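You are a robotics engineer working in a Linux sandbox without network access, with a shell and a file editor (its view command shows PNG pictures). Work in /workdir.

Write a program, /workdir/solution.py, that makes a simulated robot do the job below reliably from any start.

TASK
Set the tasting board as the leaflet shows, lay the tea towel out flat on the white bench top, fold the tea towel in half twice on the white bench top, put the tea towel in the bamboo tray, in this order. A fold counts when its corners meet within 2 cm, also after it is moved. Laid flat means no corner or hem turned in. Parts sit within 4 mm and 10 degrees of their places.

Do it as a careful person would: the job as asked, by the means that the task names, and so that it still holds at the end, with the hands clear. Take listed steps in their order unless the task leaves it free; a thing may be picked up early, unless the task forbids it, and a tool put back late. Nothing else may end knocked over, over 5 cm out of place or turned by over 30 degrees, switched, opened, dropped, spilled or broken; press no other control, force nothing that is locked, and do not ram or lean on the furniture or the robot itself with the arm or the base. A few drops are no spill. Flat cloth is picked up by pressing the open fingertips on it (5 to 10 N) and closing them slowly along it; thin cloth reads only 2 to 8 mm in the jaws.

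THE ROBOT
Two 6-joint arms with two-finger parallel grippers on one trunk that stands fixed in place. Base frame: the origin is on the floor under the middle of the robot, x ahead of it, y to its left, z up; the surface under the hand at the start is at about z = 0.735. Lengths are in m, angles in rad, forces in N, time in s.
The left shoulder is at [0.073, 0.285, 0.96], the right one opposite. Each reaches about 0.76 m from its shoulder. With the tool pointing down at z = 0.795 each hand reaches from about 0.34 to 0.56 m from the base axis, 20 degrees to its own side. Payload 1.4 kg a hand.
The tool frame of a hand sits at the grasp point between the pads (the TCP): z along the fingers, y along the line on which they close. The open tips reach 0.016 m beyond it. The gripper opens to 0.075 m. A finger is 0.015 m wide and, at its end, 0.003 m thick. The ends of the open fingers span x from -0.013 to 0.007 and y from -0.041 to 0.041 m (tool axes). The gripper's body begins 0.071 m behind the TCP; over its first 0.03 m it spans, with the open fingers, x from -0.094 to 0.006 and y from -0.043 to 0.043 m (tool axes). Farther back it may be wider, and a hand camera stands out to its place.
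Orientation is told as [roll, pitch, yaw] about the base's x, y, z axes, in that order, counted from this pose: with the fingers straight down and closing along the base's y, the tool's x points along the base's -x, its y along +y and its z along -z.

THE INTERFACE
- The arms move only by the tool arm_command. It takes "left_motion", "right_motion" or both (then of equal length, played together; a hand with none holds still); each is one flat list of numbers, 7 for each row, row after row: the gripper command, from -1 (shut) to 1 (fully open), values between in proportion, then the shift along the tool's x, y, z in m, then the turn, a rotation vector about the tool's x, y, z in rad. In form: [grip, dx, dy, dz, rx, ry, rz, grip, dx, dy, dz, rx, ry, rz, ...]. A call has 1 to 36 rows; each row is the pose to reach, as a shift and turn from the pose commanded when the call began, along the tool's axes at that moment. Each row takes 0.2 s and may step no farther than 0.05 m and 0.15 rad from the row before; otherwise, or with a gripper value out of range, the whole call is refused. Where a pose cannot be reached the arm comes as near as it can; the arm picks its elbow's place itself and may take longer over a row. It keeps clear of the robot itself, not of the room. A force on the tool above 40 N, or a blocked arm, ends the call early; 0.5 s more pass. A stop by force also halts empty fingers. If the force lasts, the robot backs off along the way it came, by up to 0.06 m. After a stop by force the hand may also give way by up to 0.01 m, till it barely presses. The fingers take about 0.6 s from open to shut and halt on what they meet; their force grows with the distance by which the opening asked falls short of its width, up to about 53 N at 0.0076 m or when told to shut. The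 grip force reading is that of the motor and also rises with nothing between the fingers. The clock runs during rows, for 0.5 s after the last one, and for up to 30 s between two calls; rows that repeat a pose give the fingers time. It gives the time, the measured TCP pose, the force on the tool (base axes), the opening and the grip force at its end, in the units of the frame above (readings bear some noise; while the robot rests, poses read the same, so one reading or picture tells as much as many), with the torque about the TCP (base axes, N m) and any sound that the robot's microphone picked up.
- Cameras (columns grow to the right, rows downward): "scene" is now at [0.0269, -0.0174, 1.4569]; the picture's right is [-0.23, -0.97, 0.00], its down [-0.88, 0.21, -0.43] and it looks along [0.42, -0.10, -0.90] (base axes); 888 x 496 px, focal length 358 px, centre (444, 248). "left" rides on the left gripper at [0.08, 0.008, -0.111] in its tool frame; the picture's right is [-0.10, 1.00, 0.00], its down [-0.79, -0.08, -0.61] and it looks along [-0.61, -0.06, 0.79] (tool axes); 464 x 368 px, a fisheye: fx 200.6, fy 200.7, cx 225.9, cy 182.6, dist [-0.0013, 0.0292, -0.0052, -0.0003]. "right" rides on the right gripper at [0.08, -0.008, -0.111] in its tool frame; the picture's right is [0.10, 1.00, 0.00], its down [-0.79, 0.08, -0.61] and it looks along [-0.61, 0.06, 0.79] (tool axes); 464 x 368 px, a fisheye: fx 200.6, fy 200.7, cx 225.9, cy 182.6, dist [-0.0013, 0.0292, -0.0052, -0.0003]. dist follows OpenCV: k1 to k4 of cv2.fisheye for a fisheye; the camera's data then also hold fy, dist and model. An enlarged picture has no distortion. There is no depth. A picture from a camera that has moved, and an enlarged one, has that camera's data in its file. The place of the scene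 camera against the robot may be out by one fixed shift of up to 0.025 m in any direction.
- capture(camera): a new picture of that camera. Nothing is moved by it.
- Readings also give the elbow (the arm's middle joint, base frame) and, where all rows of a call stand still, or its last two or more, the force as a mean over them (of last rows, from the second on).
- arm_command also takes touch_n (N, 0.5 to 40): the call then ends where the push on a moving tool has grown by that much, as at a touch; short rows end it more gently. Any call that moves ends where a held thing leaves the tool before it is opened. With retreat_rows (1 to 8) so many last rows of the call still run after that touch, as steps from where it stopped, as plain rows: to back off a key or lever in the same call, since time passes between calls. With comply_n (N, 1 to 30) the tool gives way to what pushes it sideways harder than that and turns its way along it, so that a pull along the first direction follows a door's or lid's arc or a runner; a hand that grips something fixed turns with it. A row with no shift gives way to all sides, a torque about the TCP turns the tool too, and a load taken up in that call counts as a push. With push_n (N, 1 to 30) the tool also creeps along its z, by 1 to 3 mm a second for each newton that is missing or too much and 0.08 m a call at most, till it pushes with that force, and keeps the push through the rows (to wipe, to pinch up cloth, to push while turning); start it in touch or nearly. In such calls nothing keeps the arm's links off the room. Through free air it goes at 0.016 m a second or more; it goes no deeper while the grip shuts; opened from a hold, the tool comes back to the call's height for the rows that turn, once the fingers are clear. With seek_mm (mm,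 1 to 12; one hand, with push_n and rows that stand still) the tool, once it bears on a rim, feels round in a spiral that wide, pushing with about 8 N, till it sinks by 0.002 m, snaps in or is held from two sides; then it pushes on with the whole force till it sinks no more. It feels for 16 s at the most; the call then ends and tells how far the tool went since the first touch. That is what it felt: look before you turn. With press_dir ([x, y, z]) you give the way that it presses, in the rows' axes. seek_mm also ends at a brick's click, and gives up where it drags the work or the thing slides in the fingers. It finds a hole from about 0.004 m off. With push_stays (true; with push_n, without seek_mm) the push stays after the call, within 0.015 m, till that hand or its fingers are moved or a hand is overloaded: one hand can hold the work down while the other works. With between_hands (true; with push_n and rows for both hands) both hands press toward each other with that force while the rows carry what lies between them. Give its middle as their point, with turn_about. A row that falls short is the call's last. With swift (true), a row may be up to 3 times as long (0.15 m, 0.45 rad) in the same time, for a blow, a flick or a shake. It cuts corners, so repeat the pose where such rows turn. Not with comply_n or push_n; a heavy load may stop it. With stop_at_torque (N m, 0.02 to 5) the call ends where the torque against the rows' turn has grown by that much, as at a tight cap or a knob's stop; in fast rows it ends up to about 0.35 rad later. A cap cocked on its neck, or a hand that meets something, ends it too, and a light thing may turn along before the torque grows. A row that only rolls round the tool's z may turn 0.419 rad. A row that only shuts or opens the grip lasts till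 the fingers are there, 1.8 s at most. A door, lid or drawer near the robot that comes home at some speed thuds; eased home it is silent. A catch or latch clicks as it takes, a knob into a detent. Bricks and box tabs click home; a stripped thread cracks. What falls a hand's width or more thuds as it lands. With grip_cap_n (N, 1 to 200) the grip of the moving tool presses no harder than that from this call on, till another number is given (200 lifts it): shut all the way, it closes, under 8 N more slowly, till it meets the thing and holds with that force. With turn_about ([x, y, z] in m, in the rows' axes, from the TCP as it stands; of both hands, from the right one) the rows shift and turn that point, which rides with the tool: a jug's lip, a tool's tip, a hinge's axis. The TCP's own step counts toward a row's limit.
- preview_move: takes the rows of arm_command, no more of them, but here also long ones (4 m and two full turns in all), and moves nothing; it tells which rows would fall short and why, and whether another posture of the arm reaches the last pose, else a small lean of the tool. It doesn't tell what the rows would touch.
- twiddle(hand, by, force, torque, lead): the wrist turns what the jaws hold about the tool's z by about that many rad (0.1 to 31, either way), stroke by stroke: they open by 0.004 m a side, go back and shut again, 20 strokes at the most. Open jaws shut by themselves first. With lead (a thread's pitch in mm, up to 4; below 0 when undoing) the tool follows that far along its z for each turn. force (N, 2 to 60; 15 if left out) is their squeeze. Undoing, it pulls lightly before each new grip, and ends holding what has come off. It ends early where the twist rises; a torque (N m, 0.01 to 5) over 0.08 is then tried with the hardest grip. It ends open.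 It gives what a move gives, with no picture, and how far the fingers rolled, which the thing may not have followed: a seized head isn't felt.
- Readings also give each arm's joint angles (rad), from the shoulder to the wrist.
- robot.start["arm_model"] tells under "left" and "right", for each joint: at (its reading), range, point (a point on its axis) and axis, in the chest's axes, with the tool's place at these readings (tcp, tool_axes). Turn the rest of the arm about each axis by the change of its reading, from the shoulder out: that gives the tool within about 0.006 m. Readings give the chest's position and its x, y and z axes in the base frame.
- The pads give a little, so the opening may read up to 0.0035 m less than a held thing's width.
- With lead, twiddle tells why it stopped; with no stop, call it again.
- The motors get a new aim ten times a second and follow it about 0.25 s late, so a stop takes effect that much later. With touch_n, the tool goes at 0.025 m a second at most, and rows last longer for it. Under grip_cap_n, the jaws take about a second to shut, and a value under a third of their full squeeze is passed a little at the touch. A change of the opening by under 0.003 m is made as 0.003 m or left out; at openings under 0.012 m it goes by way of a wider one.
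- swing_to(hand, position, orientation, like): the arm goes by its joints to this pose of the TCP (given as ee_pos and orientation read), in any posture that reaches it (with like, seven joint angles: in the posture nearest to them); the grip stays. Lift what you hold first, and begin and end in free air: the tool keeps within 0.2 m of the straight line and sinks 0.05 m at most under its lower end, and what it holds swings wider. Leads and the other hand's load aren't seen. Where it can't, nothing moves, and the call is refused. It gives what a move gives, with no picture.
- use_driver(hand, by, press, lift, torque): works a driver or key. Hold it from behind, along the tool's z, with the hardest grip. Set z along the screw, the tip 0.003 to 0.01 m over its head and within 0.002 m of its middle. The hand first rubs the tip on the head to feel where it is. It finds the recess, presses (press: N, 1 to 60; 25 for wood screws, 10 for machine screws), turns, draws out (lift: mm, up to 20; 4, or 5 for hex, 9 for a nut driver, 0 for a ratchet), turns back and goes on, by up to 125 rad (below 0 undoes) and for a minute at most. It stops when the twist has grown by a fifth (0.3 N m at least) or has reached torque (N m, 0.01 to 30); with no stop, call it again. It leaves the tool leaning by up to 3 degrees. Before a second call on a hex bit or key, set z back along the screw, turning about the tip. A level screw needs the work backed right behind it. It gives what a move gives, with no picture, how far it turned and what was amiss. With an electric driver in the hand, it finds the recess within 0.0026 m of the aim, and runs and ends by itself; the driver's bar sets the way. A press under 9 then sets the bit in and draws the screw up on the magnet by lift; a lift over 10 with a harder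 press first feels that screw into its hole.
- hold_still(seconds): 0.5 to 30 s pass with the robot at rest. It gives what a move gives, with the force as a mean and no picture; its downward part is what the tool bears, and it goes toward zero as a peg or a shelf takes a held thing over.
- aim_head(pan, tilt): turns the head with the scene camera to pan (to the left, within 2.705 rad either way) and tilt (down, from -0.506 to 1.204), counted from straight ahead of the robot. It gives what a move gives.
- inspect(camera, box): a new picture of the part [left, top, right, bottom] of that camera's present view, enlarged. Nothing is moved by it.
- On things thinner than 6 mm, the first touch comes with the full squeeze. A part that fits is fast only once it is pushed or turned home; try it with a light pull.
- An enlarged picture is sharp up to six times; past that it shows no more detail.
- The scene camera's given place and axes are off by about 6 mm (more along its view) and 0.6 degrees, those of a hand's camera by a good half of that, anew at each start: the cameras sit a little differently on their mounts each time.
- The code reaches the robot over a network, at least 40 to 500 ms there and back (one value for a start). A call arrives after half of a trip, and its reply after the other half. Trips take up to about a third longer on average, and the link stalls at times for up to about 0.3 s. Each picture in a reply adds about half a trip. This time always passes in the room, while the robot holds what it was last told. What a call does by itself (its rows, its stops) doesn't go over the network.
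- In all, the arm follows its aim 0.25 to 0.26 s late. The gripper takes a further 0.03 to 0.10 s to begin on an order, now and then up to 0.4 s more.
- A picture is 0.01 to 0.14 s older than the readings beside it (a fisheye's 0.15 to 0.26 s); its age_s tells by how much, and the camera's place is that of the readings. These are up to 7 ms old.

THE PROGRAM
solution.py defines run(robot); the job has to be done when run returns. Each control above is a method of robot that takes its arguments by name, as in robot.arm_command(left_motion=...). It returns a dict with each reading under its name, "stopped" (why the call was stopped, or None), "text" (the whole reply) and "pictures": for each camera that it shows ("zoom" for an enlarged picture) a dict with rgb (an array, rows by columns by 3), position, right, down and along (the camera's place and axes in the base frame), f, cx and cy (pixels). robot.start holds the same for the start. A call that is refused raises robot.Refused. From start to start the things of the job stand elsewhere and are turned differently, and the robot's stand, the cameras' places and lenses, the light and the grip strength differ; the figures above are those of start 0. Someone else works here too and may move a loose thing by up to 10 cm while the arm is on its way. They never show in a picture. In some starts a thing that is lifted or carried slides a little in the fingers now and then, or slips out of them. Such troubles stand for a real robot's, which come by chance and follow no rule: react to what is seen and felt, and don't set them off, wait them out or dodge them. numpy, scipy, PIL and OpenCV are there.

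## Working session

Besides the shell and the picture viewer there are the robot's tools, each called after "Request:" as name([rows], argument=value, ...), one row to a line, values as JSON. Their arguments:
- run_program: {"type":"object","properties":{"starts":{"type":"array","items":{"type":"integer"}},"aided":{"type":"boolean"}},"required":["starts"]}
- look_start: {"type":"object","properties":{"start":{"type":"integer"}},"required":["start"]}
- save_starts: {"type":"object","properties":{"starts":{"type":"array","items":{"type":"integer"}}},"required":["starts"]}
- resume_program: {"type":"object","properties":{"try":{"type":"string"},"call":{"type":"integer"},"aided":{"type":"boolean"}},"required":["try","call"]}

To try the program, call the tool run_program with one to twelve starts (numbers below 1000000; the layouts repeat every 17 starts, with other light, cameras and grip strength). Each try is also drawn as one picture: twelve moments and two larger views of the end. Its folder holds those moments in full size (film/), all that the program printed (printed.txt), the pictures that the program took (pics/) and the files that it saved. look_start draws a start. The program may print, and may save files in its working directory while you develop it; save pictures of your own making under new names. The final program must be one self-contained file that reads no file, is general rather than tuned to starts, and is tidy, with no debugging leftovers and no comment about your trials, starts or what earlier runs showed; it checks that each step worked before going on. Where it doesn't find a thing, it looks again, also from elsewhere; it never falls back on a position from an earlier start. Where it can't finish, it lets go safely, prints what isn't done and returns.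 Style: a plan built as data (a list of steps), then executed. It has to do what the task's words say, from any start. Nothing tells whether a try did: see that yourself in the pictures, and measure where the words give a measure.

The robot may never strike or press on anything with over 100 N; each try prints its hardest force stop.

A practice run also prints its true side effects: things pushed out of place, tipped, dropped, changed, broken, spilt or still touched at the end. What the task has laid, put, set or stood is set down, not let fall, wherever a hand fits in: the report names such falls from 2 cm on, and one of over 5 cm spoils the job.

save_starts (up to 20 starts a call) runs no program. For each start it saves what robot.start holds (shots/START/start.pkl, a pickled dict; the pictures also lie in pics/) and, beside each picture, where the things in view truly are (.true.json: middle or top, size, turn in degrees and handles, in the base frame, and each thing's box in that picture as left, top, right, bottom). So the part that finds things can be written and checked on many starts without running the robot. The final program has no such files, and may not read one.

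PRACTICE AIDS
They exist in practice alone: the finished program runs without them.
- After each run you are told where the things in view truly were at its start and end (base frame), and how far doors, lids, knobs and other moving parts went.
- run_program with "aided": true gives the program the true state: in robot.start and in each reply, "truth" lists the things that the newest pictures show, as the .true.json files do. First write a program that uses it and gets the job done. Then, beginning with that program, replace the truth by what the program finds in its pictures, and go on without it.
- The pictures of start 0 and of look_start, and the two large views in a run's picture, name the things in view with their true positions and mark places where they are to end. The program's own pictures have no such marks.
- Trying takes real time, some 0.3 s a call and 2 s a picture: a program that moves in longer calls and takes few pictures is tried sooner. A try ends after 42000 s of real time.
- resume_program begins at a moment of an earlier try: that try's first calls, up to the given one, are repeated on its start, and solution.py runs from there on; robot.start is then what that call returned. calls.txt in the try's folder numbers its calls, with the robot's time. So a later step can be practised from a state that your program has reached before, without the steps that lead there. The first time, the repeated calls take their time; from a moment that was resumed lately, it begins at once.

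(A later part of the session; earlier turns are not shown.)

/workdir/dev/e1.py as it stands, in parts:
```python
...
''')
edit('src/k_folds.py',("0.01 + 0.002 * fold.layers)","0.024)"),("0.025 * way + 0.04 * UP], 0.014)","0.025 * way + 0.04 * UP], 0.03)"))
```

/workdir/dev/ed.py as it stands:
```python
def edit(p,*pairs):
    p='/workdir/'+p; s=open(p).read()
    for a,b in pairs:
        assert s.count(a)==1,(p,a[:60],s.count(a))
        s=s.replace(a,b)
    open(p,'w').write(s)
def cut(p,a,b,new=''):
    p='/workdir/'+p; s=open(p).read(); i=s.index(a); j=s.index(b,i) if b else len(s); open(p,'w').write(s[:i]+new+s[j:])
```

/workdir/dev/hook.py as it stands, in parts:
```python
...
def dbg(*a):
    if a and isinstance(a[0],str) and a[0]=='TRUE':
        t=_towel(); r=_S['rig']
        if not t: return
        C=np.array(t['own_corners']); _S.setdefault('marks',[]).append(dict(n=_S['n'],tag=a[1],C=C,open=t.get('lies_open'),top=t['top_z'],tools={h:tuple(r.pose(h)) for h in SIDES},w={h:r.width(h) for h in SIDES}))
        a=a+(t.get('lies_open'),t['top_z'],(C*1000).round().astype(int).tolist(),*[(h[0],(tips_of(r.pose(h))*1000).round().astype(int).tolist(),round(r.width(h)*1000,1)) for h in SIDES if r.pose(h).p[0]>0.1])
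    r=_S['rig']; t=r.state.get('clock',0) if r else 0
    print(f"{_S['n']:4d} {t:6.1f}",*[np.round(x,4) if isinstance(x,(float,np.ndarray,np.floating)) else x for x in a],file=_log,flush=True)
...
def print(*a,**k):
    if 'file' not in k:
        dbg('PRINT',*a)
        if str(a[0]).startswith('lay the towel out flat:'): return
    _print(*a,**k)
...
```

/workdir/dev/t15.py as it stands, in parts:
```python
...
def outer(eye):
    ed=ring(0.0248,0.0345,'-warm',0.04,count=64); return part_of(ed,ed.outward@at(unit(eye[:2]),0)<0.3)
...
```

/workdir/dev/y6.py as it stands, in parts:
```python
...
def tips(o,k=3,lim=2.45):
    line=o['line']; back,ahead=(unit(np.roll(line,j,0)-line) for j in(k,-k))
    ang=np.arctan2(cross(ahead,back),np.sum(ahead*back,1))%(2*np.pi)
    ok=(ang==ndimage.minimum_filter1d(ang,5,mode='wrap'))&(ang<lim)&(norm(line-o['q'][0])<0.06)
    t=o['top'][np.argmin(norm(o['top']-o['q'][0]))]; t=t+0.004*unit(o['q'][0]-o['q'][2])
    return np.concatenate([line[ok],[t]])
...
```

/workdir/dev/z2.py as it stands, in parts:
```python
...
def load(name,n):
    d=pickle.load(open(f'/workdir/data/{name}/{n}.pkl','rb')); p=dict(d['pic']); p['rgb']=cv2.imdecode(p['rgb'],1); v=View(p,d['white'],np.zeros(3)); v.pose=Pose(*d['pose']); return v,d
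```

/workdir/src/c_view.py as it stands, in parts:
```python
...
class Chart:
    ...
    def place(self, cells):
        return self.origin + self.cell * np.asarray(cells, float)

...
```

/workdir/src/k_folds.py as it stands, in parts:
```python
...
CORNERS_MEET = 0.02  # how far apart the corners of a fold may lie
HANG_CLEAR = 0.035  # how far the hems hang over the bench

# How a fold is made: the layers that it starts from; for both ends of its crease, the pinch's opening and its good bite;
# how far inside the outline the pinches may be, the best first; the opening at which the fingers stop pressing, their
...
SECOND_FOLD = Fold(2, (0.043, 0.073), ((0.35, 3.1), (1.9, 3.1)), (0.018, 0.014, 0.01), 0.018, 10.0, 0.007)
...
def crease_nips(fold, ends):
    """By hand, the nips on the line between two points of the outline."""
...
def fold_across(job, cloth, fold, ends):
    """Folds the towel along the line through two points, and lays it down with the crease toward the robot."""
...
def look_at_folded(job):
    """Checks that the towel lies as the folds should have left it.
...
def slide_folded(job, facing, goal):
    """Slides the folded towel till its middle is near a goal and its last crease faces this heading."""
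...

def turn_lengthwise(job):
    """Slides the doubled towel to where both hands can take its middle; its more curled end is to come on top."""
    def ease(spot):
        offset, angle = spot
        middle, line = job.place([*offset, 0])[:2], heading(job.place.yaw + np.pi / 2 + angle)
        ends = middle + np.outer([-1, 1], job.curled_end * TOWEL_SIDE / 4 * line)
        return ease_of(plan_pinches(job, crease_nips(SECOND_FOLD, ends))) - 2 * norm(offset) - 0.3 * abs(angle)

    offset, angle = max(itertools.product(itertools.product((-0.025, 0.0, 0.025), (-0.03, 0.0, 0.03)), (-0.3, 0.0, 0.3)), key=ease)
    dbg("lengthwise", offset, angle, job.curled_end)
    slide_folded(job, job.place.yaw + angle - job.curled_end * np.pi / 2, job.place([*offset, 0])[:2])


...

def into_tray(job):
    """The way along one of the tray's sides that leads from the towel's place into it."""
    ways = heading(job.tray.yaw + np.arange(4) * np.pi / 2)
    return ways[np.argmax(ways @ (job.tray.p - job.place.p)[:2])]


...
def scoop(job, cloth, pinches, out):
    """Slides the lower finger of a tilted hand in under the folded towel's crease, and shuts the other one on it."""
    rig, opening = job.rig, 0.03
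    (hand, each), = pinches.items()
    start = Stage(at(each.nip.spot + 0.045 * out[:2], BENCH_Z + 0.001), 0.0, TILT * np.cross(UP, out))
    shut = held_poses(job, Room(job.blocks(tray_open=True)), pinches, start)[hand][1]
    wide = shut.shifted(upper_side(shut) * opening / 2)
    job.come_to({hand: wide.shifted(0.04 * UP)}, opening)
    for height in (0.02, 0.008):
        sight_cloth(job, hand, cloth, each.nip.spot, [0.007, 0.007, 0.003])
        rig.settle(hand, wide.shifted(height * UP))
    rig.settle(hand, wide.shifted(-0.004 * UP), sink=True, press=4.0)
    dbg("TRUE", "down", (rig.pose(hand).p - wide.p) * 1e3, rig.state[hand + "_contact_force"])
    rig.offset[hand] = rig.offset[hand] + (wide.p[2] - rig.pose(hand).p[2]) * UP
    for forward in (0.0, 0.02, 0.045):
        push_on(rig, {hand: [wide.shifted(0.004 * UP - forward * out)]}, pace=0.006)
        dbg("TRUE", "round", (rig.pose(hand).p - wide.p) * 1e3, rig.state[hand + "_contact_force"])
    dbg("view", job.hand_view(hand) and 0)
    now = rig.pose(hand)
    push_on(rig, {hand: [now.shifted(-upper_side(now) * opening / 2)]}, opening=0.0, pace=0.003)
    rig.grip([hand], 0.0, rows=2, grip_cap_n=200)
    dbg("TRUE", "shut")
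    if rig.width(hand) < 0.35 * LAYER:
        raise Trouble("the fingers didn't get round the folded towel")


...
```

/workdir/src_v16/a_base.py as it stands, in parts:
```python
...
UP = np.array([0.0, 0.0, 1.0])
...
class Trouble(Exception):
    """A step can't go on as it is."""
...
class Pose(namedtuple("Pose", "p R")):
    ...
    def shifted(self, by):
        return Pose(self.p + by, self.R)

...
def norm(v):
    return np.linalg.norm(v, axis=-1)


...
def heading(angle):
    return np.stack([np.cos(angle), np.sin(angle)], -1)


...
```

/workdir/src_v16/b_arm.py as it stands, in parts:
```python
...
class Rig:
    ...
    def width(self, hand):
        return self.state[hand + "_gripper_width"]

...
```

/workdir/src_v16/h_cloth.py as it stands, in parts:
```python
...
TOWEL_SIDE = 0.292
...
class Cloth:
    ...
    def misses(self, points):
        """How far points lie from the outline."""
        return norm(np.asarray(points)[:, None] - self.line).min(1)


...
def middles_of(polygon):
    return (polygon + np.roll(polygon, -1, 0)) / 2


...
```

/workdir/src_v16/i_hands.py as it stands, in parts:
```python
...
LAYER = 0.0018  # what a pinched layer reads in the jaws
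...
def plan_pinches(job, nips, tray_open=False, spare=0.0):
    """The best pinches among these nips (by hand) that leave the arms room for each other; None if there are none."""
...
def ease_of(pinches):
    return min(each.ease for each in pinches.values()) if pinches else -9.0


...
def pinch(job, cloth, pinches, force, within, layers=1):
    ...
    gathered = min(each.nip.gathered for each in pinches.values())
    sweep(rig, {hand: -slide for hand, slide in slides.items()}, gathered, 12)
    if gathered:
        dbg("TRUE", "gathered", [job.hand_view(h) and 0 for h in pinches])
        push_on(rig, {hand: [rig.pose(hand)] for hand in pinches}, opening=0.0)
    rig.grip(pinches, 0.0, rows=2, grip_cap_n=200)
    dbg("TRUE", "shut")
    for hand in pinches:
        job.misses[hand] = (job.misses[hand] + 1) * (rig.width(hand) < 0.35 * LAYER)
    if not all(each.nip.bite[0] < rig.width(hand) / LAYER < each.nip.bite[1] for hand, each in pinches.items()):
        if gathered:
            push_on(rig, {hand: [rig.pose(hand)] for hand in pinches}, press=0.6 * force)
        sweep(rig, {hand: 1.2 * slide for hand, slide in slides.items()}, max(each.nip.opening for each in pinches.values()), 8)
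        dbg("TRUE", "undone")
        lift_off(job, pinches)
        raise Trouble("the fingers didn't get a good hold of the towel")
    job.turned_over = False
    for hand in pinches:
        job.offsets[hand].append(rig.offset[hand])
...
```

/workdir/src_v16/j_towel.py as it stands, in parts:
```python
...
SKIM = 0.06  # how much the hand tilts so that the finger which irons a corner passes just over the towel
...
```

```bash
cd /workdir/dev; cat > e2.py <<'E'
from ed import *
cut('src/k_folds.py','def turn_lengthwise','def into_tray','''def turn_lengthwise(job, awkward=(np.inf, np.inf)):
    """Slides the doubled towel to where both hands can take its middle; its more curled end is to come on top."""
    def ease(angle, *offset):
        middle, line = job.place([*offset, 0])[:2], heading(job.place.yaw + np.pi / 2 + angle)
        ends = middle + np.outer([-1, 1], job.curled_end * (TOWEL_SIDE / 4 - 0.003) * line)
        cost = 2 * norm(offset) + 0.3 * abs(angle) + (norm(middle - awkward) < 0.025)
        return max(ease_of(plan_pinches(job, crease_nips(SECOND_FOLD, ends))), -0.3) - cost

    spots = list(itertools.product((-0.3, 0.0, 0.3), (-0.025, 0.0, 0.025), np.arange(-3, 3) * 0.015))
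    eases = np.reshape([ease(*spot) for spot in spots], (3, 3, -1))
    angle, *offset = spots[np.argmax(eases + 2 * ndimage.uniform_filter(eases, (1, 3, 3)))]
    dbg("lengthwise", offset, angle, job.curled_end)
    slide_folded(job, job.place.yaw + angle - job.curled_end * np.pi / 2, job.place([*offset, 0])[:2])


def fold_again(job):
    cloth, quad, crease, out = look_at_folded(job)
    ends = middles_of(quad)[[crease, crease - 2]]
    if abs(out @ job.place.R[:2, 0]) > 0.55 or not fold_across(job, cloth, SECOND_FOLD, ends):
        turn_lengthwise(job, cloth.middle)
        raise Trouble("the towel had to be moved within reach")


''')
E
python3 e2.py; cd ..; for s in 262 264 265 266 267 269 270 271 272 273; do awk -v s=$s '/STEP put the towel/{f=1} /STEP check the towel|STEP lay/{f=0} f&&/TRUE (down|round)/{a=$0; sub(/^.*TRUE /,"",a); sub(/\] 0\..*/,"]",a); gsub(/ +/," ",a); printf "%s %s; ", (a~/^down/?"\n" s " " $1:""), a} f&&/TRUE shut/{print "w",$NF}' runs/072_start$s/dbg.txt; done | sed -E 's/([0-9]\.[0-9])[0-9]+/\1/g; s/round //g' | grep -v '^$'
```

```text
262 795 down [-1.3 0.6 -2.2] [-1.7, 0.0, 7.8];  [-1.1 0.0 2.4 ] [1.1, -1.5, -2.5];  [ 1.8 -20.5 5.5 ] [0.3, 1.8, 0.7];  [ -0.1 -45.5 4. ] [0.8, 1.5, 0.6]; w 1.8)
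262 1292 down [-2.4 2.3 1.0 ] [-2.7, 0.6, 9.3];  [-1.0 0.4 3. ] [-3.0, 0.2, -0.9];  [ 1.6 -19.2 5.6 ] [-1.8, 0.7, 0.5];  [ -1.2 -45.1 4.1 ] [-2.6, 1.6, 1.6]; w 4.6)
264 1298 down [ 5.0 -1.5 -0.3] [-5.8, 1.3, 7.8];  [-0.6 0.0 1. ] [4.3, -1.2, -2.7];  [ 1.8 -20.3 4.9 ] [-2.5, 0.6, 0.6];  [ -0.0 -44.4 5.1 ] [-3.5, 1.9, 2.3]; w 2.7)
264 2043 down [-0.6 2.4 -1.3] [-3.5, -0.3, 5.3];  [-2.2 -0.2 1.1 ] [-0.3, -0.4, -0.8];  [ -2.6 -19.0 3.3 ] [-2.8, 2.0, 1.2];  [ -5.5 -43.5 5.6 ] [-3.7, 1.3, 1.4]; w 4.8)
264 2962 down [-3.8 2.7 -1.5] [-3.0, 1.3, 6.4];  [-3.2 -1.3 2.2 ] [-0.5, 1.0, -0.9];  [ -2.9 -19.4 4.4 ] [-2.1, 2.1, -0.8];  [ -2.7 -44.1 4.6 ] [-4.9, 1.4, 1.1]; w 3.6)
265 981 down [-1.4 0.1 -0.8] [-0.2, 4.1, 8.4];  [-5.5 -1.5 2.5 ] [2.4, 1.5, -1.5];  [ -2.9 -19.7 2.6 ] [2.7, 1.9, -1.8];  [ -3.4 -43.9 3.2 ] [1.7, 1.5, -1.7]; w 8.1)
266 1816 down [-2.3 1.1 2.0] [-1.0, 1.0, 6.5];  [-0.8 0.1 3.8 ] [-0.4, -0.2, -3.0];  [ -5.5 -18.1 1.6 ] [-0.5, 0.0, -1.2];  [ -2.9 -44.6 6.2 ] [-3.4, 1.4, -0.8]; w 8.4)
267 1216 down [-2.8 1.0 2.8] [-2.4, 1.1, 8.5];  [-2.7 -0.4 2.1 ] [1.0, 0.0, -2.4];  [ 0.2 -19.1 3.7 ] [0.8, 0.3, -3.7];  [ -4.2 -44.6 4.5 ] [-2.2, 1.6, 1.9]; w 3.7)
267 2197 down [-5.2 1.9 1.4] [-2.2, 2.7, 8.3];  [-3.0 -1.9 3.3 ] [0.0, 0.4, -1.6];  [ 1.0 -21.3 4.7 ] [-1.1, 1.6, 2.3];  [ -0.4 -46.1 4.4 ] [-3.0, 1.5, 2.8]; w 2.1)
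269 952 down [-2.7 0.5 -2.1] [-1.2, 1.2, 7.1];  [-3.9 -1.2 1.7 ] [0.1, 0.7, -2.9];  [ -0.6 -20.8 3.6 ] [1.5, -0.2, -1.1];  [ -2.8 -44.4 4. ] [-0.6, 0.9, -0.5]; w 2.7)
270 717 down [ 0.4 0.4 -2.3] [0.2, -0.1, 5.5];  [-5.2 -0.7 1.3 ] [3.0, 0.4, -0.5];  [ 1.0 -20.9 4.1 ] [2.1, 1.1, -1.5];  [ 2.3 -46.4 5.6 ] [-0.9, 0.4, 0.6]; w 0.0)
270 742 down [-1.1 0.3 -1.8] [-4.1, 0.5, 7.7];  [0.1 0.0 4.2 ] [2.9, -0.5, -2.3];  [ -2.1 -19.3 5.2 ] [1.1, 1.3, -0.6];  [ 2.0 -45.4 5.2 ] [-1.3, 1.0, 0.0]; w 0.0)
270 767 down [-0.7 0.0 -1.6] [-1.8, 0.0, 7.2];  [-3.7 -1.8 1.7 ] [2.0, 0.3, -2.9];  [ -0.3 -19.7 3.6 ] [3.9, 0.2, -2.6];  [ 2.1 -45.5 5.2 ] [-1.9, 1.1, 1.3]; w 0.0)
270 792 down [-1.8 0.2 -1.5] [-2.9, 0.7, 6.2];  [-4.1 -1.5 1.9 ] [0.2, 1.6, -2.7];  [ -0.0 -19.8 3.9 ] [1.1, 1.1, -1.9];  [ 2.2 -46.3 6.1 ] [-0.7, 0.7, 0.9]; w 0.0)
270 1200 down [-10.4 1.7 1.2] [-5.2, 1.4, 9.2];  [-4.0 -0.9 3.3 ] [0.4, -0.2, -2.4];  [ -0.4 -20.7 5. ] [0.6, 0.8, -1.5];  [ -1.4 -45. 4.2 ] [-1.8, 2.0, 0.4]; w 0.0)
270 1225 down [-5.2 1.0 2.2] [-0.8, 2.6, 9.0];  [-3.2 -1.5 2.1 ] [0.5, 0.5, -1.4];  [ -1.1 -20.1 3.3 ] [-0.8, 0.6, -1.4];  [ -3.7 -44.9 3.9 ] [-2.0, 0.9, 0.1]; w 2.2)
270 2618 down [0.0 0.2 1.9 ] [1.8, 1.6, 6.5];  [-4.5 -2.2 1.2 ] [0.1, 1.1, -1.3];  [ -1.8 -20.5 2.3 ] [1.0, 0.5, -1.4];  [ -2.0 -45.3 4.9 ] [-0.4, 0.0, 0.1]; w 4.2)
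271 1515 down [ 0.3 1.0 -2.1] [1.5, 0.7, 5.5];  [-3.7 -0.3 1.7 ] [4.1, 0.4, -2.0];  [ -3.2 -19.1 2. ] [5.0, 0.7, -2.2];  [ 1.2 -45.8 6.1 ] [1.8, 0.6, -1.4]; w 3.1)
272 3024 down [-4.3 1.7 1.4] [-3.7, 2.9, 10.0];  [-0.8 0.6 3. ] [-0.6, 0.1, -1.2];  [ 0.8 -19.5 3.9 ] [-1.8, 0.6, 1.0];  [ 0.2 -43.8 3.7 ] [-2.2, 2.4, 1.6]; w 8.6)
```

```bash
cd /workdir/dev; cat > z7.py <<'E'
import pickle,glob,sys,numpy as np
n=np.linalg.norm
for p in sorted(sum((glob.glob(f'/workdir/runs/{r}_*/marks.pkl') for r in sys.argv[1:]),[])):
    M=pickle.load(open(p,'rb'))
    for i,m in enumerate(M):
        if m['tag']=='shut' and M[i-1]['tag']=='round':
            d=lambda m:round(n(m['C'][:,None]-m['C'],axis=2).max()*1e3); j=i-1
            while M[j]['tag']=='round': j-=1
            z=[round((M[k]['tools']['left'][0][2]-M[j]['tools']['left'][0][2])*1e3,1) for k in range(j+1,i)]
            print(p.split('/')[-2],m['n'],'w%.1f'%(m['w']['left']*1e3),'push',round(n((M[i-1]['C']-M[j]['C']).mean(0))*1e3),'before',d(M[j]),'shut',d(m),[(x['tag'],d(x)) for x in M[i+1:i+4] if M[i+1]['tag']=='laid'])
E
python3 z7.py 06[4-9] 070 072
```

```text
064_start240 833 w5.5 push 13 before 29 shut 29 [('laid', 8), ('opened', 8), ('out', 8)]
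064_start241 802 w3.8 push 19 before 20 shut 24 [('laid', 25), ('opened', 24), ('out', 24)]
064_start241 2078 w2.9 push 9 before 18 shut 22 [('laid', 23), ('opened', 23), ('out', 24)]
064_start241 3186 w8.6 push 9 before 23 shut 25 [('laid', 27), ('opened', 27), ('out', 27)]
064_start243 1333 w0.0 push 10 before 33 shut 32 []
064_start243 1358 w2.5 push 14 before 32 shut 53 [('laid', 58), ('opened', 57), ('out', 57)]
064_start243 2399 w1.8 push 22 before 18 shut 26 [('laid', 33), ('opened', 33), ('out', 33)]
064_start244 648 w3.7 push 6 before 30 shut 27 [('laid', 19), ('opened', 20), ('out', 20)]
064_start244 1309 w8.3 push 6 before 39 shut 40 [('laid', 41), ('opened', 42), ('out', 42)]
064_start244 1884 w4.0 push 27 before 27 shut 28 [('laid', 25), ('opened', 25), ('out', 25)]
064_start244 2838 w3.4 push 12 before 12 shut 12 [('laid', 11), ('opened', 11), ('out', 11)]
064_start245 2905 w3.8 push 18 before 34 shut 32 [('laid', 9), ('opened', 9), ('out', 9)]
064_start248 1065 w5.0 push 19 before 21 shut 21 [('laid', 20), ('opened', 20), ('out', 20)]
064_start248 1851 w4.0 push 13 before 32 shut 33 [('laid', 36), ('opened', 36), ('out', 36)]
064_start249 1583 w3.7 push 23 before 29 shut 38 [('laid', 41), ('opened', 37), ('out', 36)]
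064_start249 2296 w3.3 push 9 before 14 shut 13 [('laid', 11), ('opened', 10), ('out', 11)]
064_start249 3528 w3.2 push 19 before 22 shut 22 [('laid', 24), ('opened', 23), ('out', 24)]
068_start250 160 w4.9 push 25 before 13 shut 13 [('laid', 10), ('opened', 10), ('out', 10)]
072_start262 802 w1.8 push 13 before 19 shut 22 [('laid', 38), ('opened', 38), ('out', 38)]
072_start262 1299 w4.6 push 22 before 13 shut 13 [('laid', 10), ('opened', 9), ('out', 9)]
072_start264 1305 w2.7 push 14 before 14 shut 17 [('laid', 17), ('opened', 17), ('out', 17)]
072_start264 2050 w4.8 push 18 before 14 shut 14 [('laid', 13), ('opened', 14), ('out', 14)]
072_start264 2969 w3.6 push 20 before 15 shut 17 [('laid', 23), ('opened', 23), ('out', 22)]
072_start265 988 w8.1 push 7 before 27 shut 27 [('laid', 23), ('opened', 24), ('out', 24)]
072_start266 1823 w8.4 push 17 before 13 shut 10 [('laid', 15), ('opened', 16), ('out', 17)]
072_start267 1223 w3.7 push 28 before 31 shut 31 [('laid', 24), ('opened', 24), ('out', 24)]
072_start267 2204 w2.1 push 23 before 17 shut 18 [('laid', 15), ('opened', 15), ('out', 15)]
072_start269 959 w2.7 push 21 before 29 shut 39 [('laid', 42), ('opened', 41), ('out', 41)]
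072_start270 724 w0.0 push 1 before 28 shut 28 []
072_start270 749 w0.0 push 0 before 28 shut 28 []
072_start270 774 w0.0 push 14 before 28 shut 28 []
072_start270 799 w0.0 push 0 before 29 shut 29 []
072_start270 1207 w0.0 push 23 before 26 shut 26 []
072_start270 1232 w2.2 push 24 before 26 shut 26 [('laid', 17), ('opened', 18), ('out', 18)]
072_start270 2625 w4.2 push 27 before 14 shut 13 [('laid', 13), ('opened', 12), ('out', 13)]
072_start271 1522 w3.1 push 18 before 24 shut 24 [('laid', 20), ('opened', 21), ('out', 20)]
072_start272 3031 w8.6 push 20 before 45 shut 45 [('laid', 44), ('opened', 44), ('out', 45)]
```

```bash
cd /workdir; for v in 11 12 13 14 15; do echo v$v; grep -h -A3 "for forward\|forward \* out" src_v$v/k_folds.py | head -4; done; cd dev; python3 raw.py 4 400 072_start262:800,1297 072_start264:1303,2967 072_start265:986 072_start266:1821 072_start269:957 072_start270:1205
```

```text
v11
    for forward in (0.0, 0.02, V["under"]):
        push_on(rig, {hand: [wide.shifted(V["hover"] * UP - forward * out)]}, pace=0.006)
        dbg("TRUE", "round", (rig.pose(hand).p - wide.p) * 1e3, rig.state[hand + "_contact_force"])
    dbg("view", job.hand_view(hand) and 0)
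v12
    for forward in (0.0, 0.02, V["under"]):
        push_on(rig, {hand: [wide.shifted(V["hover"] * UP - forward * out)]}, pace=0.006)
        dbg("TRUE", "round", (rig.pose(hand).p - wide.p) * 1e3, rig.state[hand + "_contact_force"])
    dbg("view", job.hand_view(hand) and 0)
v13
    for forward in (0.0, 0.02, 0.045):
        push_on(rig, {hand: [wide.shifted(0.004 * UP - forward * out)]}, pace=0.006)
        dbg("TRUE", "round", (rig.pose(hand).p - wide.p) * 1e3, rig.state[hand + "_contact_force"])
    dbg("view", job.hand_view(hand) and 0)
v14
    for forward in (0.0, 0.02, 0.045):
        push_on(rig, {hand: [wide.shifted(0.004 * UP - forward * out)]}, pace=0.006)
        dbg("TRUE", "round", (rig.pose(hand).p - wide.p) * 1e3, rig.state[hand + "_contact_force"])
    dbg("view", job.hand_view(hand) and 0)
v15
    for forward in (0.0, 0.02, 0.045):
        push_on(rig, {hand: [wide.shifted(0.003 * UP - forward * out)]}, pace=0.006)
        dbg("TRUE", "round", (rig.pose(hand).p - wide.p) * 1e3, rig.state[hand + "_contact_force"])
    dbg("view", job.hand_view(hand) and 0)
```

View /workdir/pics/a.png

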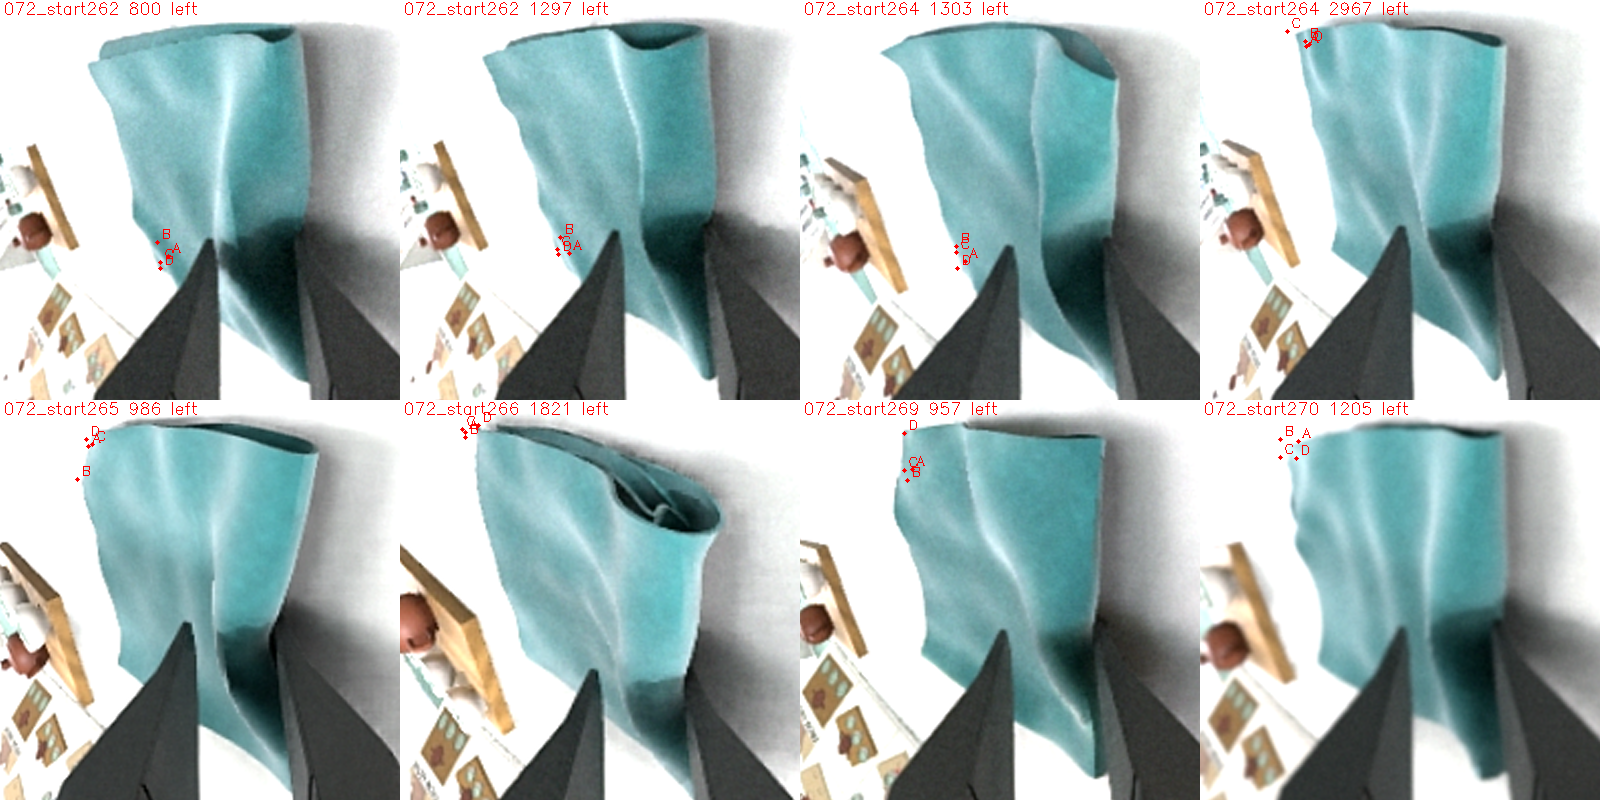

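```bash
cd /workdir/dev; python3 - <<'E'
from ed import *
edit('src/k_folds.py',("wide.shifted(0.004 * UP - forward * out)","wide.shifted(SKIM[job.misses[hand] % 3] * UP - forward * out)"),
('''    if rig.width(hand) < 0.35 * LAYER:
        raise Trouble("the fingers didn't get round''','''    job.misses[hand] = (job.misses[hand] + 1) * (rig.width(hand) < 0.35 * LAYER)
    if job.misses[hand]:
        raise Trouble("the fingers didn't get round'''),
("HANG_CLEAR = 0.035  # how far the hems hang over the bench\n","HANG_CLEAR = 0.035  # how far the hems hang over the bench\nSKIM = (0.0025, 0.0, -0.002)  # for each try, how far a finger is eased off the bench as it slides under the towel\n"))
E
cat y5.py y6.py y7.py; cat ../src/h_cloth.py
```

```text
from lib import *
from t16 import cloth_of
D=[o for f in ('folded.pkl','folded72.pkl') for o in pickle.load(open(f,'rb')) if o['folds']==2]
out=[]
for o in D:
    C=o['C']; o['d']=norm(C[:,None]-C).max()*1e3; o['d2']=norm((C[:,None]-C)[...,:2]).max()*1e3
    if o['d']>70: continue
    v=view_of(o['e']); c=cloth_of(v); q=c.quad(); k=np.argmin(norm(q-C[:,:2].mean(0))); q=np.roll(q,-k,0)
    ch=Chart(q[0]+0.03*unit(q[2]-q[0]),0.06,0.0005,0.738)
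    out.append(dict(name=o['name'][:3]+'/'+o['name'][-3:],n=o['n'],step=o['step'],d=o['d'],d2=o['d2'],C=C,q=q,line=c.line,top=c.top_layer().astype(np.float32),box=sides_of(c.box()),top_z=o['top'],
      rgb=np.stack([ch.draw(v,v.rgb[...,k].astype(np.float32)) for k in range(3)],-1).astype(np.float16),teal=ch.draw(v,v.teal).astype(np.float16),light=ch.draw(v,v.light).astype(np.float16),mid=q[0]+0.03*unit(q[2]-q[0]),
      T=np.array([v.on_level(p,0.738)[:2] for p in v.project(C)])))
pickle.dump(out,open('tips.pkl','wb')); print(len(out))
from lib import *
D=pickle.load(open('tips.pkl','rb'))
def tips(o,k=3,lim=2.45):
    line=o['line']; back,ahead=(unit(np.roll(line,j,0)-line) for j in(k,-k))
    ang=np.arctan2(cross(ahead,back),np.sum(ahead*back,1))%(2*np.pi)
    ok=(ang==ndimage.minimum_filter1d(ang,5,mode='wrap'))&(ang<lim)&(norm(line-o['q'][0])<0.06)
    t=o['top'][np.argmin(norm(o['top']-o['q'][0]))]; t=t+0.004*unit(o['q'][0]-o['q'][2])
    return np.concatenate([line[ok],[t]])
if __name__=='__main__':
  for o in D:
    T=tips(o); o['e']=norm(T[:,None]-T).max()*1e3; o['old']=norm(o['top']-o['q'][0]).min()*1e3
  sel=[o for o in D if o['step'][:3] in('put','che') and not (o['name']=='072/270' and o['n'] in range(730,830))]
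  for i,o in enumerate(sorted(sel,key=lambda o:o['d'])): print(o['name'],'%4d'%o['n'],o['step'][:3],'d %2d d2 %2d est %2d old %2d box %d'%(round(o['d']),round(o['d2']),round(o['e']),o['old'],o['box'].max()*1e3),end=' | ' if i%2==0 else '\n')
from y6 import *
ims=[]; S=240
sel=[o for o in D if o['name'][:3]=='072' and not (o['name']=='072/270' and o['n'] in range(700,900))]
keep=[o for o,nx in zip(sel,sel[1:]+[None]) if o['step'][:3]=='tur' and (nx is None or nx['step'][:3]!='tur' or nx['name']!=o['name'])]
keep+=[o for o in D if (o['name'],o['n']) in [('064/240',817),('064/244',632),('064/245',2889),('064/243',1342),('064/244',1893),('064/241',786),('072/270',2634),('072/266',1832),('064/249',3537),('072/270',1216),('064/244',657),('064/249',1567)]]
for o in sorted(keep,key=lambda o:o['d']):
    T=tips(o); e=norm(T[:,None]-T).max()*1e3; ch=Chart(o['mid'],0.06,0.0005,0.738)
    im=np.clip(o['rgb'].astype(np.float32)[...,::-1].clip(0)**0.8*310,0,255).astype(np.uint8).copy()
    dots(im,ch.cells(T),(255,0,0),2); dots(im,ch.cells(o['T']),(0,0,255),1.5)
    cv2.putText(im,'%s %d: %d/%d e%d'%(o['name'][-3:],o['n'],o['d'],o['d2'],e),(20,125),0,.5,(0,0,255),1); ims.append(im)
mont(ims,'../pics/a.png',7,1)
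# ---------------------------------------------------------------- seeing the towel

TOWEL_SIDE = 0.292
SQUARE = np.array([[-1, -1], [1, -1], [1, 1], [-1, 1]])  # near right, far right, far left, near left

# Where the towel falls short of lying flat: the point that it should reach, the way out to there, by how much it falls
# short of its square, and at a corner how much of its tip is missing.
Gap = namedtuple("Gap", "point way size cut")
# A point of the towel's outline, the directions of its two legs, and how much it looks like a corner of the hem.
Corner = namedtuple("Corner", "point back ahead trust index")


def cloth_points(view, bench):
    """The places on the bench that the towel covers in a picture by the scene camera."""
    chart = Chart(WORK_MIDDLE, 0.75, 0.004)
    mask = (chart.draw(view, is_cloth(view)) > 0.5) & (beyond_edge(bench, BENCH_HALF, chart.points) < 0.02)
    found = blobs(closed(opened(mask, 1), 3), 0.003 / chart.cell ** 2)
    if not found:
        raise Unseen("the tea towel isn't in view")
    return chart.points[found[0]]


def fit_line(points):
    """The middle of points, the direction of their line from the first to the last, and their spread about it."""
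    middle = points.mean(0)
    _, spread, axes = np.linalg.svd(points - middle, full_matrices=False)
    return middle, axes[0] * np.sign(axes[0] @ (points[-1] - points[0])), spread[1] / math.sqrt(len(points))


def cross(a, b):
    return a[..., 0] * b[..., 1] - a[..., 1] * b[..., 0]


class Cloth:
    """The towel in an enlarged picture, drawn from above. line: its outline, counterclockwise, 1 mm a step."""

    def __init__(self, view, points, z=BENCH_Z + 0.001):
        low, high = points.min(0), points.max(0)
        self.chart = chart = Chart((low + high) / 2, (high - low).max() / 2 + 0.04, 0.001, z)
        teal = chart.draw(view, np.maximum(view.teal, 0))
        self.mask = ndimage.binary_fill_holes(blobs(teal > 0.4 * np.median(teal[opened(teal > 0.05, 2)]), 100)[0])
        self.eye = view.pose.p
        self.shade = np.log(chart.draw(view, view.light) + 0.02)
        self.depth = ndimage.distance_transform_edt(self.mask).astype(np.float32) * chart.cell
        self.area = self.mask.sum() * chart.cell ** 2
        self.middle = chart.points[self.mask].mean(0)[:2]
        line = ndimage.gaussian_filter1d(chart.place(outline(self.mask)), 1.2, axis=0, mode="wrap")
        if cv2.contourArea(line.astype(np.float32), True) < 0:
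            line = line[::-1]
        run = np.concatenate([[0], np.cumsum(norm(np.roll(line, -1, 0) - line))])
        steps = np.arange(0, run[-1], 0.001)
        self.line = np.stack([np.interp(steps, run[:-1], column, period=run[-1]) for column in line.T], 1)

    def inset(self, point, depth):
        """The nearest place to a point that lies so far inside the outline."""
        places = self.chart.points[np.abs(self.depth - depth) < self.chart.cell][:, :2]
        return places[np.argmin(norm(places - point))]

    def core(self, depth):
        """The middle, or the nearest place to it that lies so far inside the outline."""
        return self.middle if self.depth_at(self.middle) > depth else self.inset(self.middle, min(depth, 0.9 * self.depth.max()))

    def depth_at(self, points):
        return self.chart.read(self.depth, points)

    def edge_toward(self, point, way):
        """Where the outline is met, going this way from a point inside it."""
        points = point + np.outer(np.arange(0, TOWEL_SIDE, 0.0005), way)
        return points[np.argmax(self.depth_at(points) < 0.0005)]

    def stretch(self, first, last):
        """The outline's points from one index to another."""
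        return self.line[np.arange(first, last, 1 if last > first else -1) % len(self.line)]

    def corners(self):
        """The points where the outline turns sharply outward."""
        back, ahead = (unit(np.roll(self.line, k, 0) - self.line) for k in (10, -10))
        angles = np.arctan2(cross(ahead, back), np.sum(ahead * back, 1)) % (2 * np.pi)
        sharpest = (angles == ndimage.minimum_filter1d(angles, 25, mode="wrap")) & (angles < 2.5)
        return [max((self.corner_at(index, *legs) for legs in itertools.permutations((30, 30, 12), 2)), key=lambda c: c.trust)
                for index in np.flatnonzero(sharpest)]

    def corner_at(self, index, behind, before):
        """A hem's corner is square and sharp, has straight legs and lies flat, so that it is evenly lit."""
        a, back, bent_a = fit_line(self.stretch(index - 3, index - behind))
        b, ahead, bent_b = fit_line(self.stretch(index + 3, index + before))
        tip = self.line[index]
        angle = math.atan2(cross(ahead, back), ahead @ back)
        meeting = a + back * cross(b - a, ahead) / cross(back, ahead) if 0.3 < angle < 2.6 else tip + 0.01
        wedge = np.linspace(0.25e-3, 1e-3, 8)
        shade = self.chart.read(self.shade, tip + wedge[:, None, None] * behind * back + wedge[:, None] * before * ahead)
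        flaws = np.array([(angle - np.pi / 2) / 0.2, (bent_a + bent_b) / 0.0014, norm(meeting - tip) / 0.003,
                          shade.std() / 0.06, float(behind != before)])
        return Corner(meeting if norm(meeting - tip) < 0.004 else tip, back, ahead, 1 / (1 + flaws @ flaws / 2), index)

    def bow(self, a, b):
        """How far the outline from one corner on to another strays from the straight line between them."""
        points = self.stretch(a.index, a.index + (b.index - a.index) % len(self.line))
        return np.abs(cross(points - a.point, unit(b.point - a.point))).max()

    def edge_near(self, point, reach):
        """The outline round a point, with that point as its origin."""
        along = lifted(unit(np.roll(self.line, -3, 0) - np.roll(self.line, 3, 0)), 0.0)
        edge = Edge(lifted(self.line - point[:2], 0.0), along, np.cross(along, UP), "teal", 0.03)
        return part_of(edge, (norm(edge.points) < reach) & (np.arange(len(along)) % 3 == 0))

    def box(self):
        """The smallest rectangle round the outline: its corners, counterclockwise."""
        corners = cv2.boxPoints(cv2.minAreaRect(self.line.astype(np.float32))).astype(float)
        return corners if cv2.contourArea(corners.astype(np.float32), True) > 0 else corners[::-1]

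    def quad(self):
        """The corners, counterclockwise, where the lines along the outline's four sides meet."""
        box, lines = self.box(), []
        for a, b in zip(box, np.roll(box, -1, 0)):
            share, inset = (self.line - a) @ (b - a) / norm(b - a) ** 2, cross(unit(b - a), self.line - a)
            points = self.line[(np.abs(share - 0.5) < 0.38) & (inset < 0.03)].astype(np.float32)
            fit = cv2.fitLine(points, cv2.DIST_L1, 0, 1e-5, 1e-4)[:, 0] if len(points) > 20 else [*unit(b - a), *a]
            lines.append(np.reshape(fit, (2, 2)).astype(float))
        return np.array([p + u * cross(q - p, v) / cross(u, v) for (u, p), (v, q) in zip(np.roll(lines, 1, 0), lines)])

    def square(self, yaw, turned_in=None):
        """The corners that the towel would have if it lay flat, in the order of SQUARE for a heading near yaw.

        turned_in is the number of a side whose hem is known to be turned in."""
        points, box = self.line[::5], self.box()
        yaw += wrap(4 * (bearing(box[1] - box[0]) - yaw)) / 4

        def corners(values):
            turn, shear = yaw + 5 * values[2], 3 * values[3]
            return values[:2] + TOWEL_SIDE / 2 * SQUARE @ [heading(turn + shear), heading(turn + np.pi / 2 - shear)]

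        def cost(values):
            outside = -insets(corners(values), points)
            touch = np.exp(-(outside.max(0) / 0.004) ** 2) * (outside.argmax(0) != turned_in)
            return (np.clip(outside.max(0) / 0.004 - 0.5, 0, 3) ** 2 - touch).mean() + (values[3] / 0.05) ** 2

        starts = [np.append(box[np.argmax(box @ offset)] - offset, [0, 0]) for offset in corners(np.zeros(4))]
        fits = [minimize(cost, start, method="Nelder-Mead", options={
            "initial_simplex": start + 0.005 * np.eye(5, 4), "xatol": 2e-4, "fatol": 1e-3}) for start in starts]
        return corners(min(fits, key=lambda fit: fit.fun).x)

    def gaps(self, square):
        """The gaps at the four corners of a square, then at three stretches of each of its sides."""
        gaps, sides = [], unit(np.roll(square, -1, 0) - square)
        for point, before, after in zip(square, np.roll(sides, 1, 0), sides):
            nearest, axes = self.line[np.argmin(norm(self.line - point))], np.array([before, -after])
            tip = np.linalg.solve(axes, (self.line[norm(self.line - nearest) < 0.03] @ axes.T).max(0))
            way = unit(tip - nearest + 0.012 * unit(before - after))
            gaps.append(Gap(tip, way, self.shortfalls([point])[0], self.misses([tip])[0]))
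        for middle, side in zip(middles_of(square), sides):
            for point in middle + np.outer([-0.075, 0.0, 0.075], side):
                size = np.median(self.shortfalls(point + np.outer(np.linspace(-0.04, 0.04, 9), side)))
                gaps.append(Gap(point, -across(side), size, 0.0))
        return gaps

    def top_layer(self):
        """The places that the topmost layer covers: the largest part that no hem or shadow runs through."""
        slope = ndimage.gaussian_gradient_magnitude(self.shade, 0.8)
        even = self.mask & (slope < max(3 * np.median(slope[self.mask]), 0.025))
        return self.chart.points[blobs(opened(even, 4), 1)[0]][:, :2]

    def tip_height(self, corner, view):
        """How far a corner's tip stands off the bench, by where a picture from elsewhere shows it."""
        places, eyes = self.chart.points[..., :2], np.array([self.eye, view.pose.p])
        near = norm(places - corner) < 0.05
        seen = [places[mask & near] for mask in (self.mask, opened(self.chart.draw(view, is_cloth(view)) > 0.5, 1))]
        if min(map(len, seen)) < 300:
            return 0.0
        tips = np.array([each[np.argmax(each @ (corner - self.middle))] for each in seen])
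        parallax = np.subtract(*(tips - eyes[:, :2]) / (eyes[:, 2:] - BENCH_Z))
        return np.subtract(*tips) @ parallax / max(parallax @ parallax, 0.3)

    def shortfalls(self, points):
        """How far points lie outside the outline."""
        return self.misses(points) * (self.depth_at(np.asarray(points)) < 0.0005)

    def misses(self, points):
        """How far points lie from the outline."""
        return norm(np.asarray(points)[:, None] - self.line).min(1)


def sides_of(polygon):
    return norm(np.roll(polygon, -1, 0) - polygon)


def middles_of(polygon):
    return (polygon + np.roll(polygon, -1, 0)) / 2


def insets(polygon, points):
    """How far points lie inside each side of a counterclockwise polygon."""
    return cross(unit(np.roll(polygon, -1, 0) - polygon)[:, None], points - polygon[:, None])
```

```bash
cd /workdir/dev; cat > z8.py <<'E'
from y6 import *
# episodes: bench looks (iron/turn/put) followed by the tray look
eps=[]
for o in D:
    T=tips(o); o['e']=norm(T[:,None]-T).max()*1e3; o['old']=norm(o['top']-o['q'][0]).min()*1e3
    if not eps or eps[-1][-1]['name']!=o['name'] or o['n']-eps[-1][-1]['n']>120: eps.append([])
    eps[-1].append(o)
if __name__=='__main__':
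  for e in sorted(eps,key=lambda e:e[-1]['d']):
    b=[o for o in e if o['step'][:3] in('tur','put')]; t=[o for o in e if o['step'][:3]=='che']
    f=lambda o:'d%2d/%2d e%2d o%2d b%d,%d'%(round(o['d']),round(o['d2']),round(o['e']),o['old'],o['box'].max()*1e3,o['box'].min()*1e3)
    print(e[0]['name'],'%4d'%e[0]['n'],'|',f(b[0]) if b else ' '*23,'|',f(b[-1]) if b else ' '*23,'|',f(t[-1]) if t else '')
E
python3 z8.py
```

```text
064/240  793 | d31/30 e 2 o 6 b153,151 | d29/29 e 3 o 3 b158,154 | d 8/ 6 e 0 o 4 b158,156
064/245 2865 | d34/32 e 3 o 6 b152,148 | d34/32 e 2 o 6 b157,151 | d 9/ 5 e 0 o 9 b158,151
072/262 1211 | d13/13 e 2 o 4 b154,151 | d13/13 e 0 o 8 b155,149 | d 9/ 9 e 6 o11 b154,151
068/250   88 | d13/13 e 0 o 9 b152,151 | d13/13 e 0 o 7 b156,149 | d10/10 e 0 o 7 b157,153
064/244 2796 | d12/ 9 e 3 o11 b150,150 | d12/ 9 e 8 o14 b154,152 | d11/ 8 e10 o14 b156,152
064/249 2256 | d13/12 e 9 o 9 b150,149 | d14/10 e10 o16 b155,151 | d11/ 6 e11 o19 b155,153
072/270 2556 | d15/14 e 2 o 5 b153,149 | d14/13 e 2 o 5 b155,151 | d13/11 e18 o10 b156,153
072/264 1981 | d15/12 e 1 o11 b153,152 | d14/12 e14 o14 b159,152 | d14/11 e 9 o15 b159,153
072/267 2135 | d17/16 e 0 o 6 b157,152 | d17/16 e 0 o 8 b165,152 | d15/14 e 2 o 8 b170,152
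072/266 1756 | d14/14 e 0 o 9 b150,148 | d13/13 e 2 o 8 b151,150 | d17/16 e22 o23 b161,148
072/264 1236 | d16/15 e 4 o11 b155,152 | d14/13 e11 o13 b155,153 | d17/15 e 9 o19 b155,152
072/270 1120 | d26/26 e14 o14 b161,151 | d26/26 e13 o13 b157,154 | d18/17 e17 o14 b156,154
064/244  608 | d29/29 e 1 o12 b153,151 | d30/30 e 0 o 8 b160,155 | d20/20 e 4 o 5 b161,157
072/271 1455 | d24/23 e 0 o 6 b155,152 | d24/23 e 3 o 5 b155,152 | d20/20 e20 o10 b154,153
064/248 1025 | d21/16 e 8 o14 b157,151 | d21/17 e18 o24 b154,153 | d21/14 e20 o23 b155,151
066/250  542 | d26/26 e 2 o11 b165,157 | d25/25 e26 o12 b165,152 | d21/21 e20 o21 b155,154
072/264 2896 | d14/11 e 0 o 8 b159,150 | d15/11 e 4 o 6 b154,149 | d22/21 e20 o17 b160,152
064/241 3146 | d22/13 e15 o19 b158,154 | d23/14 e25 o31 b163,150 | 
064/249 3486 | d23/23 e15 o13 b154,151 | d22/22 e22 o20 b160,153 | d24/23 e41 o22 b160,153
064/241 2038 | d20/19 e13 o17 b155,154 | d18/16 e19 o27 b160,157 | d24/23 e26 o35 b167,160
072/267 1150 | d31/31 e18 o18 b153,150 | d31/31 e 2 o16 b156,154 | d24/24 e25 o15 b156,155
072/273 2518 |                         |                         | 
064/241  762 | d19/19 e18 o11 b156,155 | d20/20 e 5 o19 b155,152 | d24/23 e21 o26 b159,154
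064/244 1842 | d27/13 e21 o30 b153,152 | d27/14 e28 o31 b153,149 | d25/15 e10 o14 b155,153
072/265  919 | d28/28 e25 o12 b153,153 | d27/27 e 3 o14 b158,153 | 
072/269  890 | d28/28 e 3 o17 b167,154 | d29/29 e24 o15 b166,152 | 
072/270  657 | d29/29 e30 o22 b162,161 | d29/29 e29 o21 b160,156 | 
072/266 2829 | d30/29 e 0 o17 b170,150 | d30/29 e 0 o17 b170,150 | 
064/249 2780 | d30/27 e 1 o 8 b165,147 | d32/28 e32 o36 b171,146 | 
064/243 2359 | d18/16 e 2 o13 b160,154 | d18/16 e12 o18 b156,153 | d33/33 e31 o33 b162,156
066/256  797 | d15/15 e 2 o 4 b153,151 | d14/14 e 3 o10 b153,151 | d33/33 e22 o31 b162,161
064/242 1153 | d34/34 e27 o14 b171,152 | d34/34 e27 o14 b171,152 | 
064/245 1109 | d34/34 e 3 o 9 b162,156 | d34/34 e 3 o 9 b162,156 | 
064/249 1543 | d27/18 e17 o23 b149,148 | d29/18 e19 o28 b154,149 | d36/30 e31 o41 b158,154
072/262  723 | d19/19 e 2 o 7 b157,151 | d19/19 e 2 o11 b160,150 | d38/37 e33 o39 b166,160
064/248 1811 | d29/27 e18 o14 b160,155 | d32/27 e28 o30 b159,157 | d38/34 e31 o41 b167,159
064/244 1267 | d38/33 e20 o28 b157,157 | d39/33 e29 o28 b166,155 | d41/36 e41 o31 b169,148
064/248  558 | d44/44 e15 o14 b173,163 | d44/44 e15 o14 b173,163 | 
072/272 2964 | d45/45 e30 o26 b160,159 | d45/45 e32 o33 b165,161 | 
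064/247  650 | d48/48 e51 o18 b167,153 | d47/47 e45 o30 b170,157 | 
066/252  527 | d50/50 e38 o15 b164,164 | d50/50 e51 o41 b170,164 | 
064/243 1293 | d33/33 e17 o 9 b158,142 | d32/31 e16 o11 b165,143 | d57/57 e 1 o 5 b163,162
072/266 1077 |                         |                         | 
```

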